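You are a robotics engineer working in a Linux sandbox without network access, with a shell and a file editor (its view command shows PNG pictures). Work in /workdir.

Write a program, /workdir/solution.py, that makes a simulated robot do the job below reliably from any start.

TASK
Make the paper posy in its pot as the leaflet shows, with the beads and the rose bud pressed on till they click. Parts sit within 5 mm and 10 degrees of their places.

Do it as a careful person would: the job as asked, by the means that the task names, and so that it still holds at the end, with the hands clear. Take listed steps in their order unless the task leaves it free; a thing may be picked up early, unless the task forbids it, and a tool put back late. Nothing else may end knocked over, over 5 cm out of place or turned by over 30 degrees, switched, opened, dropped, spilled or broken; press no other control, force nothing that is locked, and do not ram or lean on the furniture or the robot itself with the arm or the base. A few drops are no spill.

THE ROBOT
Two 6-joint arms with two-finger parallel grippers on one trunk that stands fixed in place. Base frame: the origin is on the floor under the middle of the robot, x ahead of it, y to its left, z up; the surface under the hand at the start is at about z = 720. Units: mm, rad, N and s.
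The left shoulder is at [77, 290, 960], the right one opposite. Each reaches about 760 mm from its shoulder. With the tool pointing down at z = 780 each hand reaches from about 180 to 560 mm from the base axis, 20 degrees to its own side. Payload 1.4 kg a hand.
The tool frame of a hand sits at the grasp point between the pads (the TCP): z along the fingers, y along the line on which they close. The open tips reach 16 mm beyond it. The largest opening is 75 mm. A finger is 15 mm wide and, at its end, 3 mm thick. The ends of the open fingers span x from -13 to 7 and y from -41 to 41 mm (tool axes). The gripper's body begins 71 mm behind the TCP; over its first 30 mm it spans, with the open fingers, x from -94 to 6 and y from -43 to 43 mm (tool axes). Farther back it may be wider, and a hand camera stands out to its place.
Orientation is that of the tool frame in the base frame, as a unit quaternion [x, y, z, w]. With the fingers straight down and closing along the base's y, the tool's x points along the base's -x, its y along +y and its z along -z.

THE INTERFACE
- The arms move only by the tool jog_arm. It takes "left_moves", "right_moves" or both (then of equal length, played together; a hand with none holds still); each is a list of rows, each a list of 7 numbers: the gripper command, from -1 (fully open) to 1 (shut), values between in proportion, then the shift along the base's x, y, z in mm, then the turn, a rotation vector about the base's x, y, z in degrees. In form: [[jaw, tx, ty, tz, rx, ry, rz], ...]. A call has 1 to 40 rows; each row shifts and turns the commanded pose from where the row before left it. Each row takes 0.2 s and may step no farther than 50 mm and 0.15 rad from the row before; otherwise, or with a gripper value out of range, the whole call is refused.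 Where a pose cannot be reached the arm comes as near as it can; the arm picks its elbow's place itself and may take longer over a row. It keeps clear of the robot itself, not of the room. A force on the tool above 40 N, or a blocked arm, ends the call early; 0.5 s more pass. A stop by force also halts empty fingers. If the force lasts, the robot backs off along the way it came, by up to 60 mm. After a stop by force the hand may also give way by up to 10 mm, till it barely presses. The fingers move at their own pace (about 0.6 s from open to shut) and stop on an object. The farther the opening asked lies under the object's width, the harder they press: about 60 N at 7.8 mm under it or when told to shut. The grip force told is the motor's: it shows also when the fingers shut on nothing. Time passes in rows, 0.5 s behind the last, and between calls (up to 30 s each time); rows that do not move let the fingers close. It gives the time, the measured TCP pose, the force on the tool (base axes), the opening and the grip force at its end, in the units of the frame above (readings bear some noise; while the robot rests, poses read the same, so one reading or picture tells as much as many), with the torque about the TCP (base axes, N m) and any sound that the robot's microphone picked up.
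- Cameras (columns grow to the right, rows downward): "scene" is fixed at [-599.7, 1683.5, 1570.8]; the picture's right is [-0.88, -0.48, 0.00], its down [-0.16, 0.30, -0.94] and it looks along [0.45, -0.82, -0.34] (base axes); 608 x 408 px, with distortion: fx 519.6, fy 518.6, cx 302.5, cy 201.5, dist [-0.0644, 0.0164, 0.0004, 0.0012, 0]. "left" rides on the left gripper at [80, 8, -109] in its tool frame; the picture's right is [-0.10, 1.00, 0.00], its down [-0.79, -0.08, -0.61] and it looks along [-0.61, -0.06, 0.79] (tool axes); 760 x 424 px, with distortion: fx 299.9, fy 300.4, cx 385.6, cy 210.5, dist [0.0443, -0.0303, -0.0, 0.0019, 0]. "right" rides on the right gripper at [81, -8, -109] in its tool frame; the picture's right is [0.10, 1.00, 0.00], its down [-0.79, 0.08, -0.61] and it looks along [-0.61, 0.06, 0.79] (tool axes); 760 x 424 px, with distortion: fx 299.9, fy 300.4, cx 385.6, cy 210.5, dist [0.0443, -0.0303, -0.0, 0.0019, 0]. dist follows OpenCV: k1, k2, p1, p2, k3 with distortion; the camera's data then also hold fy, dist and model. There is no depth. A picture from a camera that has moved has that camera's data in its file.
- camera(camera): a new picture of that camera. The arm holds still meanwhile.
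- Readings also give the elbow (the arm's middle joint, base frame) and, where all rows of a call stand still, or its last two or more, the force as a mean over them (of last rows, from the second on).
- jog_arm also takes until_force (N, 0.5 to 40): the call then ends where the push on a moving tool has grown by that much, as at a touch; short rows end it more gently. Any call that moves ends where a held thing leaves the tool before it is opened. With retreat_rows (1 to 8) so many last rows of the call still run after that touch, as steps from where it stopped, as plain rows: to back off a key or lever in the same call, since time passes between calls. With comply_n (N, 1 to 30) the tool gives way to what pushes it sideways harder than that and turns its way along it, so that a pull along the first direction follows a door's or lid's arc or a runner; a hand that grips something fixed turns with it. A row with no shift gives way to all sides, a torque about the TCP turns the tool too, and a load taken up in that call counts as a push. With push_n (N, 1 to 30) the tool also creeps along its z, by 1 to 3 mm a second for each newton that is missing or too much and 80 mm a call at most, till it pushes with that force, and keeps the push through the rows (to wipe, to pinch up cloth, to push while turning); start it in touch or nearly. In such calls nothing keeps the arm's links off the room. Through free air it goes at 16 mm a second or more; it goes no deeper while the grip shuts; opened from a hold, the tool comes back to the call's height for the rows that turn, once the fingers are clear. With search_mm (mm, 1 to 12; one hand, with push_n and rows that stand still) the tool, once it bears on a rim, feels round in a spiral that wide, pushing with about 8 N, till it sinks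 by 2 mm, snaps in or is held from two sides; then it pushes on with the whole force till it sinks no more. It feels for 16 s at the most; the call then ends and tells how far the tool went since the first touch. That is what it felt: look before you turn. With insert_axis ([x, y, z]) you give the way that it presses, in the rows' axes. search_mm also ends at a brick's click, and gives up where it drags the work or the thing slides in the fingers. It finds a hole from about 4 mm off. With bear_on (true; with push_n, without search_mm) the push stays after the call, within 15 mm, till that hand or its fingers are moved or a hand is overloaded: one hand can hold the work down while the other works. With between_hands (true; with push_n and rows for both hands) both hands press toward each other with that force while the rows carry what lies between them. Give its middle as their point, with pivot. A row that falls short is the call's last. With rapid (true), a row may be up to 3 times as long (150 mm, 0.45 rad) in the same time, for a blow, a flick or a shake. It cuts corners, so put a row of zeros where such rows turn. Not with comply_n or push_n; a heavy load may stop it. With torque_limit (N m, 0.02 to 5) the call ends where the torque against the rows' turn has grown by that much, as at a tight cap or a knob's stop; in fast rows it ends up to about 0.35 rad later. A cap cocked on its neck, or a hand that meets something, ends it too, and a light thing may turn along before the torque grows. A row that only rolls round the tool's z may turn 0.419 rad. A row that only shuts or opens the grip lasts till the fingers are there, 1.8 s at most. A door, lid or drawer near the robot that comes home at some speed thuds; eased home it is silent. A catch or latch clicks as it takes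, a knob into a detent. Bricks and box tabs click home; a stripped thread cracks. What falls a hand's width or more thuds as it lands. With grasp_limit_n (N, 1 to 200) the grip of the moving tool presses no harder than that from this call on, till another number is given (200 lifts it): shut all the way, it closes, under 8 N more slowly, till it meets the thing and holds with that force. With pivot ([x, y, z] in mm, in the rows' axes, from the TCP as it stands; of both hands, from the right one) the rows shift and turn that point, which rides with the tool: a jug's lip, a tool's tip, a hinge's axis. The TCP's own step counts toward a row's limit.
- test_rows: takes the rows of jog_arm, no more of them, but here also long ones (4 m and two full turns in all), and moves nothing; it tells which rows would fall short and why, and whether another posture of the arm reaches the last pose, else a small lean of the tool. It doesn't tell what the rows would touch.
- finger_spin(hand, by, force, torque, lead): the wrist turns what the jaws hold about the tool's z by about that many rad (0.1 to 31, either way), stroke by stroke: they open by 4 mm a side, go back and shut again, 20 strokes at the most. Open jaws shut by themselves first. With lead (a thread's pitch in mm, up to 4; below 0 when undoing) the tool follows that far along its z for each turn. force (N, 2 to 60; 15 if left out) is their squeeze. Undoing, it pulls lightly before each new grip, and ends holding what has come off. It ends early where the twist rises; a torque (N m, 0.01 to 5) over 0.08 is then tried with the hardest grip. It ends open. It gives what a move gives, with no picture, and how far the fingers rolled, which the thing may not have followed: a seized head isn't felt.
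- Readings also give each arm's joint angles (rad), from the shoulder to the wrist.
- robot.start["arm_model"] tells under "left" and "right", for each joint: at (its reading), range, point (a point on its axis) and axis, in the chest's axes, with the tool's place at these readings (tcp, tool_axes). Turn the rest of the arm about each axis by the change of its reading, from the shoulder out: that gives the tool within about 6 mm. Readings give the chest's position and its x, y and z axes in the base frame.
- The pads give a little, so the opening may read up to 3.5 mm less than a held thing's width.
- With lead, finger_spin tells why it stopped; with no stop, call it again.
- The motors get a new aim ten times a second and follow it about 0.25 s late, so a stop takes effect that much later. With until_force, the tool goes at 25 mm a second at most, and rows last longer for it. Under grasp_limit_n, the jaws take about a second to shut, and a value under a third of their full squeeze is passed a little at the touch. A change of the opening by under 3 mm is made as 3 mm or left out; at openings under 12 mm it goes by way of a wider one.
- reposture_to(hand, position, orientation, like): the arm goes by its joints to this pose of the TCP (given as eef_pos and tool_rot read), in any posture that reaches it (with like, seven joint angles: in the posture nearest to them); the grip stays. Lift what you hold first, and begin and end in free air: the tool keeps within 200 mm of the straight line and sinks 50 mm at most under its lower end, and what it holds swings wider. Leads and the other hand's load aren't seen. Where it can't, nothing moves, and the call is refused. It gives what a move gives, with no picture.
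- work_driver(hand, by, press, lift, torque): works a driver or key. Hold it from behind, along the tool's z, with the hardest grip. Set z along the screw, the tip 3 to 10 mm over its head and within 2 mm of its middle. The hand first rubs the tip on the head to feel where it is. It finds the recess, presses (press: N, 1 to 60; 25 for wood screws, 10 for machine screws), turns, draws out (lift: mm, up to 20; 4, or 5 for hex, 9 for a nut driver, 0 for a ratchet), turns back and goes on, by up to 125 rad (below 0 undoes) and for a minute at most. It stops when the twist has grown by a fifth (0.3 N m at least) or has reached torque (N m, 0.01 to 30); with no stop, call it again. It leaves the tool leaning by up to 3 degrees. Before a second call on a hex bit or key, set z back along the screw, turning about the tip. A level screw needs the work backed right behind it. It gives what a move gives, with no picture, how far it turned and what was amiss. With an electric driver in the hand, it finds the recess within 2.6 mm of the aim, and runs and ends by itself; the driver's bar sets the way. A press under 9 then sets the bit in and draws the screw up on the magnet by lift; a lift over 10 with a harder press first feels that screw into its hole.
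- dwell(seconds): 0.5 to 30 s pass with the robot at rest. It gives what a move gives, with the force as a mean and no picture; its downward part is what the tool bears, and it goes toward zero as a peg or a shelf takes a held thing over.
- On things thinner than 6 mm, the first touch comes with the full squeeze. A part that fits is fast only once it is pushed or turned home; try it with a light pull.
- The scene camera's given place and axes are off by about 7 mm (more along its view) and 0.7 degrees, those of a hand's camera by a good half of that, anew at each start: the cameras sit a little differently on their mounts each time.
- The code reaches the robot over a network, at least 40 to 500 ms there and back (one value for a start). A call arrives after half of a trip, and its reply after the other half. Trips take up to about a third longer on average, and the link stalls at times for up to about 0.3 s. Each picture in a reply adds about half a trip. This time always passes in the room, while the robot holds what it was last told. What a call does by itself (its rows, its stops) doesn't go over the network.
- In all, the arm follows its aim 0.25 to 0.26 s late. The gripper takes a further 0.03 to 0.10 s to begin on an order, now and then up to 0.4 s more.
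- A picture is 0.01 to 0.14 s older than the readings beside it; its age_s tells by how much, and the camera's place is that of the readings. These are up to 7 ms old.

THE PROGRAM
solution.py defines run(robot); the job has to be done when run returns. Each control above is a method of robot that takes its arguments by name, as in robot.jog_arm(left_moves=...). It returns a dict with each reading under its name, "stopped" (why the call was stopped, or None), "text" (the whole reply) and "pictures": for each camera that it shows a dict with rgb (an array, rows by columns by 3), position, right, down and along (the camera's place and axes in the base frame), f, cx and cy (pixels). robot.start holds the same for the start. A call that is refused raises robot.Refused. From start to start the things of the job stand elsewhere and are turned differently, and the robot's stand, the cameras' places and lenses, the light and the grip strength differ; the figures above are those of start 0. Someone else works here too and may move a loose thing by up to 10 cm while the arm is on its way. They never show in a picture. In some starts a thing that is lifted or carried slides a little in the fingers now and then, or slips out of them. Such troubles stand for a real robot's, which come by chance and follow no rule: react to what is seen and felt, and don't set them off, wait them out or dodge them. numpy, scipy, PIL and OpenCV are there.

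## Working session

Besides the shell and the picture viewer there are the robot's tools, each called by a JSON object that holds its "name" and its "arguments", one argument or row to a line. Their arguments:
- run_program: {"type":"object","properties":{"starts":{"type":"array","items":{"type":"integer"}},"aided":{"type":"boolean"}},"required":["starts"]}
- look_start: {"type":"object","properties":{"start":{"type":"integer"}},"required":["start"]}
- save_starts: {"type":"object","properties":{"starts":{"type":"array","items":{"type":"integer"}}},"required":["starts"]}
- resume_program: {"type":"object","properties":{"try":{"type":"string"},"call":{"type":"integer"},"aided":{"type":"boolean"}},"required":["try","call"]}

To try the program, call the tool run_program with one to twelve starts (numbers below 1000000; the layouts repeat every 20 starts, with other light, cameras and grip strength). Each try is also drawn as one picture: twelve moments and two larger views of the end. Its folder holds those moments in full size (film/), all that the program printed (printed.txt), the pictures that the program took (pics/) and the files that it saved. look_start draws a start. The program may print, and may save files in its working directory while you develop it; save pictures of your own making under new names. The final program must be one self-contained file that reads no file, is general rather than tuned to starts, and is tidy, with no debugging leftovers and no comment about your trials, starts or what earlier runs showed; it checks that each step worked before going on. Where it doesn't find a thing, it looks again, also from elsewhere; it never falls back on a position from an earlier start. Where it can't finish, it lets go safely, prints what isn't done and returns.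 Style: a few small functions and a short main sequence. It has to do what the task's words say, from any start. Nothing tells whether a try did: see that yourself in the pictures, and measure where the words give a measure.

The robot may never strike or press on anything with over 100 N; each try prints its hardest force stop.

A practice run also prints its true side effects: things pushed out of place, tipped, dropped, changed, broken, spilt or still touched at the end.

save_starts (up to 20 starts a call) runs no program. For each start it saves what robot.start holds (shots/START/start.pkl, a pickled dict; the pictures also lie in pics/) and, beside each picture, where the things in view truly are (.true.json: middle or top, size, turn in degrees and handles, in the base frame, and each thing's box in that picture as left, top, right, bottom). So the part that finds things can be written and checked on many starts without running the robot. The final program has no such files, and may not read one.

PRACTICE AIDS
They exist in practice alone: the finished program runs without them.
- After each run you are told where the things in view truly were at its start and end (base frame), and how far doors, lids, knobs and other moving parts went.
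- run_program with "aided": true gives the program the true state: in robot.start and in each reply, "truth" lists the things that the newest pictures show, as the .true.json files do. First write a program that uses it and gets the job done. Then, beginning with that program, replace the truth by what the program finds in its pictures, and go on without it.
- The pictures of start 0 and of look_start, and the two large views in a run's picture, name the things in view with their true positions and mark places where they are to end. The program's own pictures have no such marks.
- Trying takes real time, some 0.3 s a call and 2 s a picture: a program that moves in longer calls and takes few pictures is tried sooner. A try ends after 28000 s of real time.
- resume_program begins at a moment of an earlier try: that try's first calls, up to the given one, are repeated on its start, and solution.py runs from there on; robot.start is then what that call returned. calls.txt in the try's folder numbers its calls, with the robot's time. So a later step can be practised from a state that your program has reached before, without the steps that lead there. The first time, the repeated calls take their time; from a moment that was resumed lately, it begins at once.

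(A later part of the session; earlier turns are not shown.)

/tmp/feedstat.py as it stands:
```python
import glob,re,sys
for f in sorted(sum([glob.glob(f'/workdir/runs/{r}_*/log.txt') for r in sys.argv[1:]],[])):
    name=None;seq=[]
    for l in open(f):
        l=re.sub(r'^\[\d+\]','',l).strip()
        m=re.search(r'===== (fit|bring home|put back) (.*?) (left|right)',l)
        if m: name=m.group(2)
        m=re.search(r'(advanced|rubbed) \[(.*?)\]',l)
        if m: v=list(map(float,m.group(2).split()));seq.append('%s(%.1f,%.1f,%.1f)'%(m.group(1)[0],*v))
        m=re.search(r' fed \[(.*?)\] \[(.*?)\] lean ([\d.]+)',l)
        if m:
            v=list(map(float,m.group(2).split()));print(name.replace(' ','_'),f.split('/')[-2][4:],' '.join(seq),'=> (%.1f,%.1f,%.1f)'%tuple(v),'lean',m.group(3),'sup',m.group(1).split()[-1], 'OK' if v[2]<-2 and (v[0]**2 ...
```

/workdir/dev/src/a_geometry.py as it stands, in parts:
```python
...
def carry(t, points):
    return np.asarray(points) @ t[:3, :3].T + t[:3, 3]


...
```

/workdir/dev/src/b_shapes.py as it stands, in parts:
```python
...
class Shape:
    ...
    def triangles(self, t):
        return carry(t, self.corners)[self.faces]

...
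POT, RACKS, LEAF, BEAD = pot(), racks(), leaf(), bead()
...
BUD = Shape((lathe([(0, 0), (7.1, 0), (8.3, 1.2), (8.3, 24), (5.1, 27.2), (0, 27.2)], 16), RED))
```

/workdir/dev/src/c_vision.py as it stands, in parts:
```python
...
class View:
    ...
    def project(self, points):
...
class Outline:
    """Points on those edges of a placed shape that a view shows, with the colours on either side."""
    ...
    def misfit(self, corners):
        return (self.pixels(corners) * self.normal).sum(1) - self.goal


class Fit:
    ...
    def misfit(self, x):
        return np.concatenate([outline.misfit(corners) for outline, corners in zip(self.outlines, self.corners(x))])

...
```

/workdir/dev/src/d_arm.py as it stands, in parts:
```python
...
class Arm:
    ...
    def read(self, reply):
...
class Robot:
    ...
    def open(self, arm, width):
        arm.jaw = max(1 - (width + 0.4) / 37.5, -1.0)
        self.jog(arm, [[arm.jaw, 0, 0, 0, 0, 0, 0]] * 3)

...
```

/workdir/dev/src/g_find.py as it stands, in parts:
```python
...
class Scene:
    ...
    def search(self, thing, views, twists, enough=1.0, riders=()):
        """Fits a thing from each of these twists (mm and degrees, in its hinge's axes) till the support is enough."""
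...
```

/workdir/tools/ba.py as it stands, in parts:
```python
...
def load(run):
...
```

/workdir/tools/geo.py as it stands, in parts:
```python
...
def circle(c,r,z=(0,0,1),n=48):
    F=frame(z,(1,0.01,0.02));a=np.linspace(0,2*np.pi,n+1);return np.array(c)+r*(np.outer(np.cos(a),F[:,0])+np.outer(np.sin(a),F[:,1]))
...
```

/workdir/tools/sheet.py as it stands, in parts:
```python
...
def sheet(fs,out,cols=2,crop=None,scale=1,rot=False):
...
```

```bash
cd /workdir; python /tmp/feedstat.py 027 | sort -s -k1,1 | grep "^leaf\|^stem" | grep " r(\|NO" | cut -c1-200; python /tmp/feedstat.py 027 | grep -c "^leaf\|^stem"; echo; awk '/===== fit bud/{f=1} f{print}' runs/027_start22/log.txt | cut -c1-200 | head -70
```

```text
leaf start22 a(-0.9,0.3,-0.5) r(-0.6,-0.6,-0.6) a(-0.9,-0.1,-0.3) r(-0.6,-1.0,-0.6) a(-0.8,-0.1,-0.2) => (-0.9,0.1,-0.1) lean 0.08 sup 0.62 NO
leaf start22 a(-0.5,-0.2,-1.1) r(1.4,-0.3,-4.5) a(-0.4,-0.3,-7.0) a(-0.4,-0.3,-9.1) => (0.1,-0.6,-8.8) lean 0.35 sup 0.61 OK
leaf start24 a(-0.4,-0.7,-0.5) r(-0.5,-0.6,-0.4) a(-1.4,-0.7,-0.8) r(0.0,-0.9,-0.3) a(-0.7,-0.8,-0.5) => (-0.8,-1.6,-0.2) lean 0.83 sup 0.48 NO
leaf start27 a(-0.7,0.4,0.1) r(-1.1,-0.4,-0.6) a(-1.0,-0.2,-0.6) r(-0.9,-0.2,-0.4) a(-0.7,0.1,-0.6) => (-0.8,-0.2,-0.3) lean 0.24 sup 0.46 NO
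leaf start27 a(-0.7,1.3,-0.2) r(-0.6,0.9,-0.6) a(-0.8,1.2,-0.5) r(-0.9,1.2,-0.4) a(-0.8,1.7,-0.4) => (-1.1,0.7,-0.4) lean 0.05 sup 0.45 NO
leaf start27 a(-0.1,-0.4,-0.3) r(0.2,-0.6,-0.2) a(-0.1,-0.4,-0.3) r(0.1,-0.6,-0.3) a(-0.1,-0.6,-0.3) => (-0.8,-1.3,-0.8) lean 0.54 sup 0.43 NO
leaf start27 a(-0.8,0.1,-0.4) r(-0.6,-0.1,-0.3) a(-0.7,0.6,-0.4) r(-0.7,-0.1,-0.3) a(-0.6,0.1,-0.7) => (-1.5,-0.3,-0.7) lean 0.74 sup 0.44 NO
stem start25 a(0.7,0.7,-0.4) r(-0.5,-0.5,-6.7) a(-0.5,0.1,-9.1) a(-0.1,-0.2,-10.2) => (0.2,0.2,-10.1) lean 0.48 sup 0.51 OK
stem start27 a(-1.1,-0.6,-1.1) r(0.8,0.6,-5.5) a(0.4,-0.1,-6.7) a(0.2,0.1,-8.0) => (0.4,0.0,-7.8) lean 0.12 sup 0.67 OK
stem start33 a(-3.2,-1.7,-0.2) r(-2.6,-1.4,-0.6) a(-2.7,-1.9,-0.3) r(1.4,-0.3,-6.6) a(0.2,0.0,-9.3) a(0.1,-0.1,-11.6) => (0.2,0.0,-11.6) lean 0.23 sup 0.64 OK
62

[167]1977 ===== fit bud left 17.88 tilt 90.0 drop 8.0
1999 seen bud 0.79 [-0.09  1.52  1.2  -0.   -0.   -0.27]
[168]2002 close bud 0.83 [-0.48  0.36  1.12 -0.   -0.   -0.21]
[169]2008 gripped 0.82 15.7 [-0.04  1.23 -2.22]
2011 lifted 15.7
2011 lifted bud 0.78 [-0.52  0.24 -0.31 -0.98 -2.87  0.2 ]
[170]2029 above [0.39 0.61 0.5  0.4  0.31 0.5  0.58] [-2.12 -0.34 18.9 ] lean 3.47 pot [380.42 -91.75 718.1 ] side [-0.44 -2.57  1.16] in hand [-0.48  0.18  1.21 -0.08  0.35 -0.36]
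[171]2036 near [0.39 0.64 0.53 0.31 0.28 0.54 0.27] [-0.01  0.48  2.62] lean 0.45 pot [380.67 -91.34 718.02] side [ 0.02 -3.06  1.12] in hand [-0.73 -0.03  1.16  0.    0.57 -0.04]
[172]2045   hover 0.52
2046   advanced [ 0.14 -1.18 -4.16] [-0.5  2.1  1.1]
2048   advanced [ 0.37 -0.38 -4.26] [-0.9  0.9  0.9]
2048 fed [0.37 0.64 0.54 0.26 0.19 0.51 0.24] [ -9.77  10.08 -10.  ] lean 17.84 pot [381.06 -91.77 717.75] side [-0.35 -3.16  1.39] in hand [  5.39  -0.09  15.61  -0.01 -17.45  -0.09]
[173]2058 near [0.43 0.79 0.46 0.42 0.37 0.37 0.56] [ 6.99 -7.77 12.37] lean 17.69 pot [380.27 -91.54 718.12] side [ 0.86 -3.82  1.  ] in hand [-0.37  0.26  1.09 -0.05 -0.24 -0.27]
[174]2071   hover 0.78
2073   advanced [ 0.29  0.57 -2.97] [-1.4  0.7  2.2]
2074   advanced [-0.11  0.13 -4.9 ] [ 0.  -0.3  0.3]
2074 fed [0.38 0.64 0.56 0.27 0.24 0.51 0.11] [ 0.31 -0.22 -3.82] lean 0.46 pot [380.46 -91.35 717.89] side [-0.04 -2.44  0.83] in hand [-1.08  0.01  1.56 -0.01  0.69  0.04]
[175]2074 TROUBLE the pot or the bud isn't where it should be
2084 ===== fit bud left 17.98 tilt 90.69 drop 8.0
2091 above [0.4  0.59 0.54 0.39 0.31 0.45 0.53] [ 0.4  -3.32 18.93] lean 0.9 pot [380.92 -91.7  717.62] side [-0.72 -3.39  1.86] in hand [-0.46  0.3   1.33 -0.    0.18 -0.07]
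[176]2099 near [0.38 0.66 0.53 0.31 0.29 0.52 0.25] [0.9  1.01 1.9 ] lean 0.77 pot [381.13 -91.07 718.18] side [-0.26 -3.39  1.16] in hand [-0.81 -0.03  1.62  0.02 -0.44 -0.05]
[177]2106   hover 0.57
2108   advanced [ 0.47  0.54 -2.45] [ 0.7 -0.5  1.1]
2109   advanced [ 0.39  0.53 -4.67] [ 0.3 -0.1  0.4]
2109 fed [0.37 0.64 0.53 0.28 0.18 0.54 0.35] [ -1.28   1.99 -10.8 ] lean 10.04 pot [381.2  -91.11 717.64] side [-0.19 -3.38  1.62] in hand [ 5.79 -0.02  3.91  0.05  9.49 -0.01]
[178]2109 TROUBLE the left arm can't reach that far
2119 ===== move bud left 18.72 [339.11  74.58]
2130 carried bud 0.47 [ 6.66  0.1   3.78  0.06  3.11 -0.22]
[179]2139 set down bud 0.76 [-0.79  0.26  1.34  0.01  0.    0.65]
[180]2139 ===== fit bud left 18.56 tilt 90.0 drop 8.0
2150 seen bud 0.81 [-0.21  0.43  0.5  -0.   -0.   -0.29]
[181]2152 close bud 0.82 [0.02 0.17 0.6  0.   0.   0.27]
[182]2160 gripped 0.84 15.9 [-0.09  0.83 -0.49]
2163 lifted 15.9
2163 lifted bud 0.79 [-1.04 -0.01 -0.48 -0.   -2.88  0.34]
[183]2182 above [0.   0.15 0.5  0.43 0.42 0.59 0.64] [-0.18  1.12 20.49] lean 2.81 pot [381.58 -91.12 718.14] side [-0.4  -1.08  1.11] in hand [ 0.27 -0.14  1.02  0.35 -0.18 -1.25]
[184]2189 near [0.   0.34 0.52 0.32 0.22 0.54 0.42] [ 0.04 -0.12  2.74] lean 1.81 pot [382.38 -90.97 717.88] side [-1.88 -1.54  1.95] in hand [0.48 0.46 0.85 0.   0.38 0.38]
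[185]2193   hover 0.21
2194   advanced [-0.33  0.02 -3.41] [0.5 0.9 1.6]
2196   advanced [-0.22 -0.18 -3.51] [0.2 0.2 0.2]
2196 fed [0.   0.24 0.55 0.27 0.17 0.54 0.34] [ 0.44  0.08 -2.74] lean 0.87 pot [382.32 -91.07 717.46] side [-1.01 -1.11  1.81] in hand [ 0.14 -0.04  1.46  0.04 -0.19 -0.11]
[186]2200 down [ 0.95 -0.61  6.98] [ 0.3  0.8 -2.4]
2204 released [0.   0.17 0.47 0.4  0.25 0.48 0.57] [ -0.02  -0.19 -10.78] lean 1.02 pot [382.42 -90.84 717.96] side [-1.2  -1.66  1.29] in hand 
[187]2204 ===== bring home bud right 16.29 tilt 10.0 21.6
2224 pot pot 0.46 [-1.52 -2.05  0.5   0.01  0.    0.53]
[188]2224 seen [0.5  0.08 0.55 0.33 0.25 0.26 0.04]
[189]2230 pot pot 0.49 [ 0.27 -0.07  0.37 -0.   -0.   -0.11]
[190]2230 close [0.48 0.12 0.47 0.35 0.25 0.3  0.11]
[191]2240 gripped 0.83 15.5 [ 0.17 -1.02  0.28]
2253 press 3 5.02 [2.3 2.9 5. ] 1.36 [-0.94 -1.7   1.36] 0
2254 press 6 7.7 [-0.1  0.1  7.7] -0.04 [-1.59 -1.29 -0.02] 0
2255   HEARD None ['heard: snap']
2255 press 9 8.69 [-1.  -1.1  8.7] -1.36 [-1.33 -1.65 -1.35] 1
2261 released [0.47 0.61 0.57 0.3  0.31 0.26 0.37] [  0.05  -0.09 -11.97] lean 1.16 pot [381.11 -93.14 718.62] side [ 0.22  1.71 -0.07] in hand 
[192]2261 DONE
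2276 real time 2529.04 cpu 209.6 MB 421
```

```bash
cd /workdir; export OMP_NUM_THREADS=1 OPENBLAS_NUM_THREADS=1; python tools/show.py 027_start22 171,172,175,178 35 330 1 4
```

```text
(no output)
```

View /workdir/view/a.png

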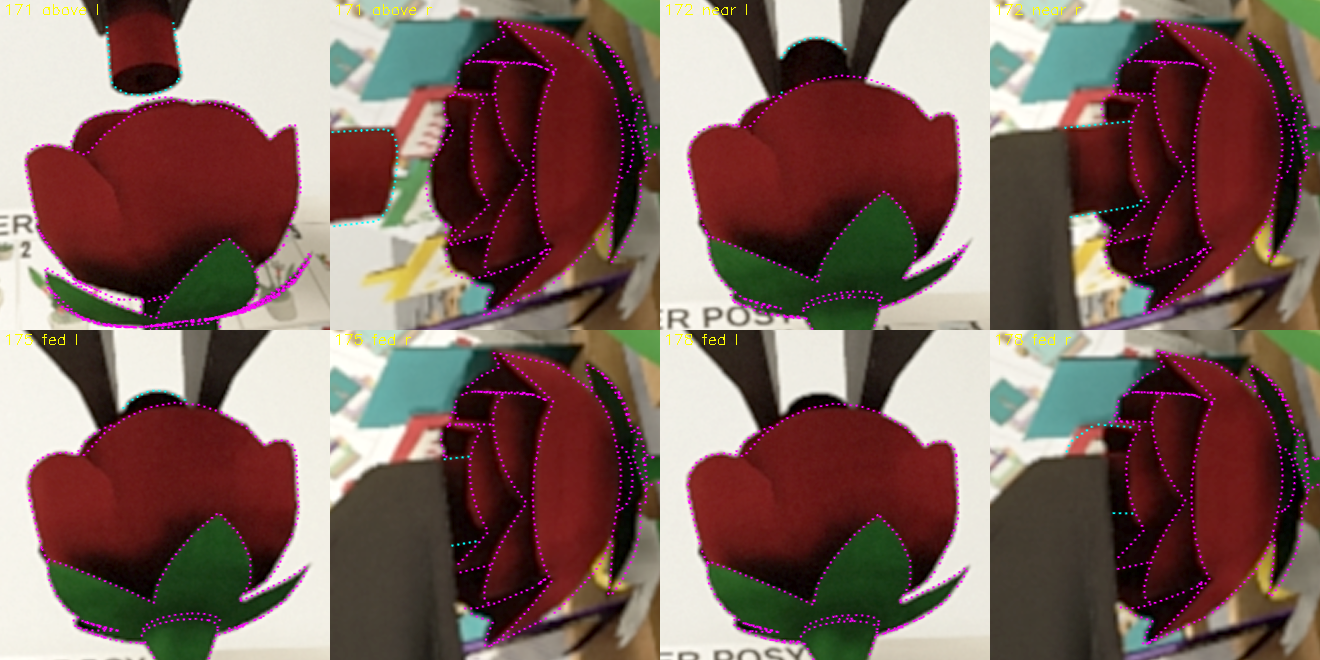

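```bash
cd /workdir; export OMP_NUM_THREADS=1 OPENBLAS_NUM_THREADS=1
awk '/===== drag/{f=1} f{print}' runs/027_start25/log.txt | cut -c1-200 | head -14; cat > /tmp/full.py <<'E'
exec(open('/workdir/tools/lib.py').read())
ims=[]
for n in map(int,sys.argv[2].split(',')):
    d,V=load_shot(sys.argv[1],n)
    for v in V:
        im=(255*(np.uint8(v.raw)/255.)**(1/1.3)).astype(np.uint8).copy();p=v.project(np.array(d['centre']));cv2.circle(im,tuple(np.int32(p)),25,(0,255,255),1);ims.append(np.ascontiguousarray(im[::-1,::-1]))
sheet(ims,2)
E
cp /tmp/full.py tools/full.py; python tools/full.py 027_start25 122,123
```

```text
1328 ===== drag calyx left [-44.44  -6.99   0.96]
1353 seen calyx 0.0 [-0.  0.  0.  0. -0.  0.]
[122]1353 TROUBLE the calyx isn't where it should be
1384 calyx [737. 104.] 0.52
[123]1384 ===== drag calyx left [-44.45  -6.98   0.96]
1407 seen calyx 0.0 [-0.  0.  0.  0. -0.  0.]
[124]1407 TROUBLE the calyx isn't where it should be
1444 calyx [737. 104.] 0.53
[125]1444 ===== drag calyx left [-44.44  -6.99   0.96]
1465 seen calyx 0.0 [-0.  0.  0.  0.  0.  0.]
[126]1465 TROUBLE the calyx isn't where it should be
1497 calyx [737. 104.] 0.55
[127]1497 ===== drag calyx left [-44.45  -6.95   0.96]
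1523 seen calyx 0.0 [-0.  0.  0. -0. -0.  0.]
```

View /workdir/view/a.png

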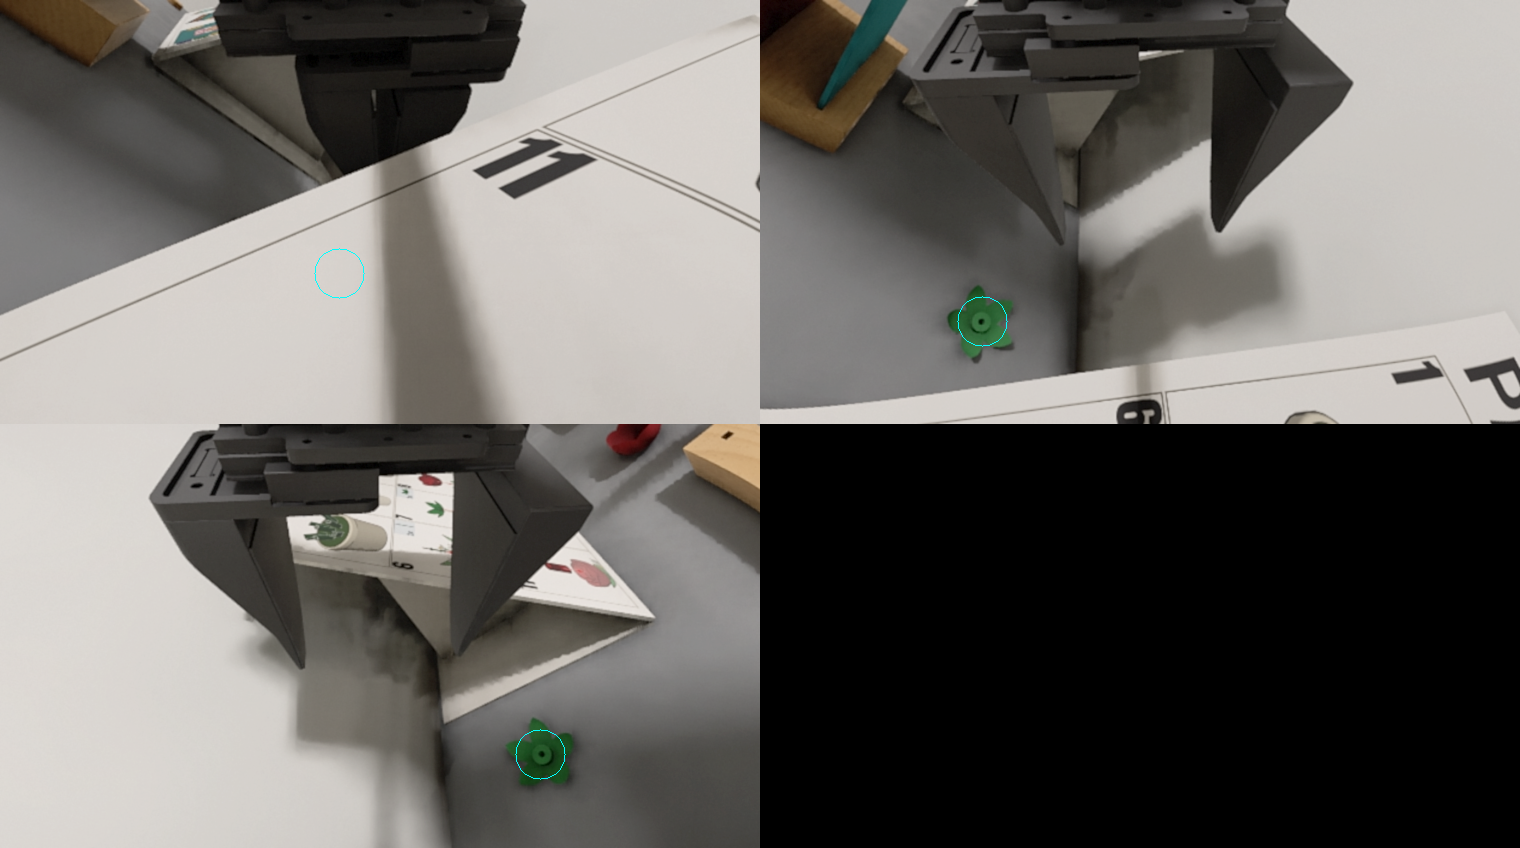

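```bash
cd /workdir; grep -B7 -A8 "missed" runs/027_start24/log.txt | cut -c1-200; echo ----; grep -B6 -A5 "bead isn't" runs/027_start33/log.txt | cut -c1-200; echo ----; grep -B6 -A8 "left the tool" runs/027_start27/log.txt runs/027_start22/log.txt | cut -c28-250
```

```text
[42] 519 down [0.58 0.1  1.83] [0.3 0.  1.4]
 524 released [0.42 0.51] [ -0.5    0.33 -22.43] lean 3.4 pot [ 386.74 -103.69  716.12] side [0.14 1.09 0.15] in hand 
[43] 526 ##### checkpoint call 258 real 509 cpu 51
 526 ===== fit stem left 17.16 tilt 20.0 drop 1.0
 540 seen stem 0.64 [-0.2   0.57  0.04 -0.08 -0.01  0.  ]
[44] 546 close stem 0.69 [-0.24  0.08  0.02 -0.07 -0.03  0.  ]
[45] 553 gripped 1.1 12.2 [-1.08  0.43 -1.47]
 553 TROUBLE the fingers missed the stem
 561 ===== fit stem left 17.16 tilt 20.0 drop 1.0
 564 seen stem 0.66 [-0.02 -0.13  0.04  0.09  0.    0.  ]
[46] 568 close stem 0.7 [-0.31 -0.18  0.01  0.05 -0.03  0.  ]
[47] 574 gripped 1.02 2.7 [-0.55  0.29 -0.25]
 577 lifted 2.7
 577 lifted stem 0.68 [ 2.08 -0.06  0.12 -0.14 -1.49  0.12]
[48] 584 pot pot 0.45 [ 0.96 -0.02  0.44 -0.01 -0.   -0.34]
[49] 595 above [0.45 0.73] [ 1.23  1.24 18.04] lean 1.76 pot [ 387.82 -103.65  716.53] side [-1.27  0.12 -0.22] in hand [-0.72  0.49  0.72 -0.16  0.21  0.13]
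----
1305   HEARD None ['heard: snap']
1305 press 9 6.69 [0.7 2.1 6.4] -1.65 [-1.86  0.17 -1.91] 1
1311 released [0.49 0.45 0.58 0.46] [ 0.13  0.08 -9.27] lean 0.34 pot [378.36 -88.42 715.48] side [-2.05  1.36  1.42] in hand 
[106]1314 ##### checkpoint call 598 real 1249 cpu 106
1314 ===== fit bead right 10.68 tilt 25.0 drop 1.0
1331 seen bead 0.0 [ 0. -0.  0.  0.  0.  0.]
[107]1331 TROUBLE the bead isn't where it should be
1360 bead [424. 117.] 0.69
[108]1360 ===== fit bead right 10.79 tilt 28.0 drop 1.0
1380 seen bead 0.69 [-0.54 -0.41 -0.02 -0.01 -0.   -0.37]
[109]1385 close bead 0.6 [ 0.19  0.06  0.05 -0.01 -0.   -0.52]
[110]1392 gripped 0.99 13.7 [-0.36 -0.24 -0.91]
----
] 169 TROUBLE the pot isn't where it should be
84 pot [494. -13.] 0.51
] 184 ===== move pot right 17.26 [370.52 -84.4 ]
94 seen pot 0.49 [ 1.64  1.22  0.62  0.   -0.    0.13]
] 198 close pot 0.51 [-0.34 -0.56 -0.14 -0.    0.   -0.18]
] 203 gripped 0.13 11.0 [ 0.01 -0.04 -0.59]
05   HEARD stopped in row 10 (right hand): the held thing left the tool; the commanded pose is now the measured one ['stopped in row 10 (right hand): the held thing left the tool; the commanded pose is now the measured one'
05 TROUBLE the right arm was stopped: stopped in row 10 (right hand): the held thing left the tool; the commanded pose is now the measured one
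21 pot [494. -14.] 0.49
0] 221 ===== move pot right 17.25 [370.52 -84.4 ]
28 seen pot 0.49 [ 1.38  1.34  0.87  0.   -0.    0.36]
1] 230 close pot 0.48 [-0.64 -0.04  0.18 -0.    0.   -0.02]
2] 234 gripped 0.35 11.0 [-0.2  -0.36 -0.55]
37 lifted 11.0
37 lifted pot 0.48 [ 1.02  0.53 -0.44  0.29 -0.46  0.03]
3] 242 carried pot 0.45 [ 0.42 -0.22 -0.05 -0.17 -0.36  0.  ]

05 released [0.41 0.48] [ -0.26  -0.09 -22.15] lean 0.23 pot [380.88 -92.59 720.3 ] side [ 1.22  0.55 -1.2 ] in hand 
17]1408 ##### checkpoint call 658 real 1413 cpu 124
08 ===== fit calyx right 17.29 tilt 0.0 drop 2.0
29 seen calyx 0.61 [ 0.01 -0.38  0.65  0.    0.    0.06]
18]1433 close calyx 0.57 [0.12 0.79 1.14 0.   0.   0.07]
19]1446 gripped 1.28 50.1 [-1.27 -1.15 -3.11]
49   HEARD stopped in row 10 (right hand): the held thing left the tool; the commanded pose is now the measured one ['stopped in row 10 (right hand): the held thing left the tool; the commanded pose is now the measured one'
49 TROUBLE the right arm was stopped: stopped in row 10 (right hand): the held thing left the tool; the commanded pose is now the measured one
81 calyx [421.  57.] 0.56
20]1481 ===== fit calyx right 17.6 tilt 0.0 drop 2.0
03 seen calyx 0.57 [-0.33 -0.47  0.12  0.    0.    0.01]
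21]1507 close calyx 0.57 [ 0.1  -0.9   0.25 -0.   -0.   -0.08]
22]1519 gripped 1.21 50.2 [-0.08  0.22 -2.45]
21 lifted 50.2
21 lifted calyx 0.76 [-2.14  1.02 -1.97  1.12  0.77 -0.52]
23]1534 pot pot 0.49 [ 0.94  0.14 -0.64 -0.   -0.   -0.01]
```

```bash
cd /workdir; for f in runs/*/log.txt; do awk -v f=$f '/=====/{s=$0; n=0} {n++} /HEARD.*left the tool/{match($0,/row [0-9]+/); print f, "|", substr(s,1,50), "| lines after:", n, substr($0,RSTART,RLENGTH), "| prev:", substr(p,1,50)} {p=$0}' $f; done; echo; for f in runs/0{19,20,21,22,27}*/log.txt; do echo -n "$(basename $(dirname $f)):$(grep -c gripped $f) "; done; echo; grep -h HEARD runs/*/log.txt | grep -v "left the tool\|snap" | cut -c1-160 | sed 's/^.*HEARD//' | sort | uniq -c | sort -rn | head -20
```

```text
runs/017_start1/log.txt |  843 ===== fit star flower right 16.11 tilt 35.0 d | lines after: 12 row 4 | prev:  907   advanced [-0.65 -0.46 -1.04] [-1.2  0.6  2.
runs/027_start22/log.txt | 1408 ===== fit calyx right 17.29 tilt 0.0 drop 2.0 | lines after: 5 row 10 | prev: [119]1446 gripped 1.28 50.1 [-1.27 -1.15 -3.11]
runs/027_start27/log.txt | [7] 184 ===== move pot right 17.26 [370.52 -84.4 ] | lines after: 5 row 10 | prev: [9] 203 gripped 0.13 11.0 [ 0.01 -0.04 -0.59]

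019_start0:10 019_start11:9 019_start12:8 020_start14:22 020_start15:20 020_start16:0 020_start17:19 020_start18:20 020_start19:4 021_start11:10 021_start12:7 021_start16:0 021_start18:9 022_start12:9 022_start16:9 022_start18:9 027_start20:23 027_start22:28 027_start24:27 027_start25:17 027_start27:19 027_start29:23 027_start33:23 027_start39:24 
      7  None ['stops so far: 1']
      6  None ['left hand out of reach, approached as far as the arm can: row 1 (row 1: the arm would meet the other arm; short by 16.0 mm and 0.07 rad)']
      4  None ['left hand out of reach, approached as far as the arm can: row 1 (row 1: the arm would meet the other arm; short by 17.0 mm and 0.087 rad)']
      4  None ["right joints allow a turn about the tool's z of: [2.269, -2.269]"]
      3  None ['left hand out of reach, approached as far as the arm can: row 1 (row 1: the arm would meet the other arm; short by 18.0 mm and 0.087 rad)']
      3  None ["left joints allow a turn about the tool's z of: [2.269, -2.269]"]
      2  None ['heard: thud, thud, thud, thud']
      2  None ["right joints allow a turn about the tool's z of: [2.793, -1.396]"]
      2  None ["right joints allow a turn about the tool's z of: [1.396, -2.793]"]
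      2  None ["right joints allow a turn about the tool's z of: [1.222, -2.967]"]
      2  None ["left joints allow a turn about the tool's z of: [2.967, -1.222]"]
      2  None ["left joints allow a turn about the tool's z of: [2.793, -1.396]"]
      1  stopped in row 5 (right hand): the arm was blocked (forearm on something outside); the commanded pose is now the measured one ['the right forearm l
      1  None ['left hand out of reach, approached as far as the arm can: row 17 (row 17: the arm would meet the other arm; short by 11.0 mm and 0.052 r
      1  None ['left hand out of reach, approached as far as the arm can: row 16 (row 16: the arm would meet the other arm; short by 8.0 mm and 0.035 ra
      1  None ['left hand out of reach, approached as far as the arm can: row 1 (row 1: the arm would meet the other arm; short by 17.0 mm and 0.07 rad)']
      1  None ['left hand out of reach, approached as far as the arm can: row 1 (row 1: the arm would meet the other arm; short by 16.0 mm and 0.087 rad)']
      1  None ['left hand out of reach, approached as far as the arm can: row 1 (row 1: the arm would meet the other arm; short by 15.0 mm and 0.07 rad)']
      1  None ['heard: thud']
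      1  None ['heard: pop']
```

```bash
cd /workdir; export OMP_NUM_THREADS=1 OPENBLAS_NUM_THREADS=1; cat tools/sub.py; cat > /tmp/counts.py <<'E'
exec(open('/workdir/tools/lib.py').read())
import re
for run in sorted(glob.glob('/workdir/runs/027_start*')):
    r=run.split('/')[-1];log=open(run+'/log.txt').read()
    sc=load_ckpt(r,last_call(r))
    out=[]
    for n in range(1,len(glob.glob(run+'/shots/*'))+1):
        d=pickle.load(open(f'{run}/shots/{n:03d}.pkl','rb'))
        k=d['which'][-1]
        if d['label'] in('near','fed','released','above') and SHAPES[k] in (BUD,BEAD):
            d,V=load_shot(r,n);cs=carry(d['poses'][k],SHAPES[k].corners);c=[];vt=0
            for v in V:
                o=Outline(SHAPES[k],cs,v,[SHAPES[i].triangles(d['poses'][i]) for i in d['which'] if i!=k]);o.search(cs,1.5);c.append(len(o.weight));vt+=(o.weight*(abs(o.misfit(cs))<.9)).sum()
            out.append(f"{'bud' if SHAPES[k] is BUD else 'bd'}:{d['label'][0]}{c[0]}+{c[1]}/{vt:.0f}")
    print(r[9:],' '.join(out))
E
python /tmp/counts.py
```

```text
def sub(f,a,b,n=1):
    f='/workdir/dev/src/'+f if '/' not in f else f
    s=open(f).read();assert a in s,(f,a);open(f,'w').write(s.replace(a,b) if n==0 else s.replace(a,b,n))
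def between(f,a,b,new):
    f='/workdir/dev/src/'+f if '/' not in f else f
    s=open(f).read();i=s.index(a);j=s.index(b,i) if b else len(s);open(f,'w').write(s[:i]+new+s[j:])
20 bd:a28+16/32 bd:n28+12/24 bd:f28+17/19 bd:r33+16/41 bd:a28+15/29 bd:n26+12/27 bd:f27+13/20 bd:r34+25/28 bd:a25+21/20 bd:n24+14/17 bd:f24+4/11 bd:r31+9/28 bud:a34+48/56 bud:n31+33/19 bud:f33+15/10 bud:a32+67/55 bud:n31+41/33 bud:f32+28/19 bud:r37+28/31 bud:r31+29/13
22 bd:a27+11/11 bd:n26+10/11 bd:f26+9/9 bd:r36+20/23 bd:a30+24/23 bd:n30+14/24 bd:f30+7/11 bd:r32+12/23 bd:a28+26/38 bd:n28+23/33 bd:f28+23/26 bd:r37+21/42 bud:a62+45/40 bud:n16+24/15 bud:f0+28/8 bud:n59+45/40 bud:f16+9/3 bud:a62+47/41 bud:n15+19/11 bud:f0+16/8 bud:a65+53/71 bud:n22+32/23 bud:f15+20/15 bud:r22+29/32 bud:r35+26/17
24 bd:a25+27/33 bd:n27+24/19 bd:f27+5/10 bd:r36+11/18 bd:a27+19/28 bd:n28+22/28 bd:f27+16/18 bd:r35+19/37 bd:a30+26/37 bd:n31+22/40 bd:f31+11/28 bd:r37+27/45 bud:a57+48/67 bud:n22+38/32 bud:f16+25/16 bud:r23+32/31 bud:r34+28/31
25 bd:a28+20/36 bd:n29+20/37 bd:f28+15/31 bd:r35+23/45 bd:a28+8/17 bd:n27+8/13 bd:f27+3/5 bd:a27+13/22 bd:n27+11/14 bd:f28+8/6 bd:r33+21/38 bd:a28+29/36 bd:n28+21/35 bd:f28+16/10 bd:r33+26/30
27 bd:a23+20/25 bd:n23+19/26 bd:f23+18/14 bd:r33+24/37 bd:a29+16/36 bd:n28+18/36 bd:f29+13/25 bd:r35+20/45 bd:a27+22/22 bd:n26+18/25 bd:f26+17/19 bd:r37+22/32
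29 bd:a30+23/16 bd:n30+18/23 bd:f30+14/14 bd:r36+11/31 bd:a27+20/27 bd:n26+17/33 bd:f29+10/20 bd:r38+22/44 bd:a30+20/26 bd:n29+17/22 bd:f27+9/18 bd:r34+15/36 bud:a63+50/69 bud:n35+31/29 bud:f22+15/6 bud:a63+50/71 bud:n35+31/29 bud:f22+14/7 bud:a63+51/47 bud:n36+33/32 bud:f23+17/10 bud:r33+30/28 bud:r36+27/16
33 bd:a24+16/31 bd:n25+14/19 bd:f25+13/14 bd:r35+18/38 bd:a29+4/15 bd:n29+5/18 bd:f27+6/14 bd:r32+15/22 bd:a26+17/21 bd:n25+15/33 bd:f25+14/33 bd:r37+19/45 bud:a53+62/86 bud:n36+41/29 bud:f25+25/22 bud:r33+31/44 bud:r34+28/22
39 bd:a27+0/21 bd:n27+0/21 bd:f27+0/17 bd:r36+20/41 bd:a23+14/17 bd:n25+12/14 bd:f24+12/10 bd:r32+14/29 bd:a27+27/30 bd:n27+23/34 bd:f26+16/21 bd:r36+27/23 bud:a60+59/79 bud:n34+39/38 bud:f18+19/5 bud:r28+30/20 bud:r33+27/27
```

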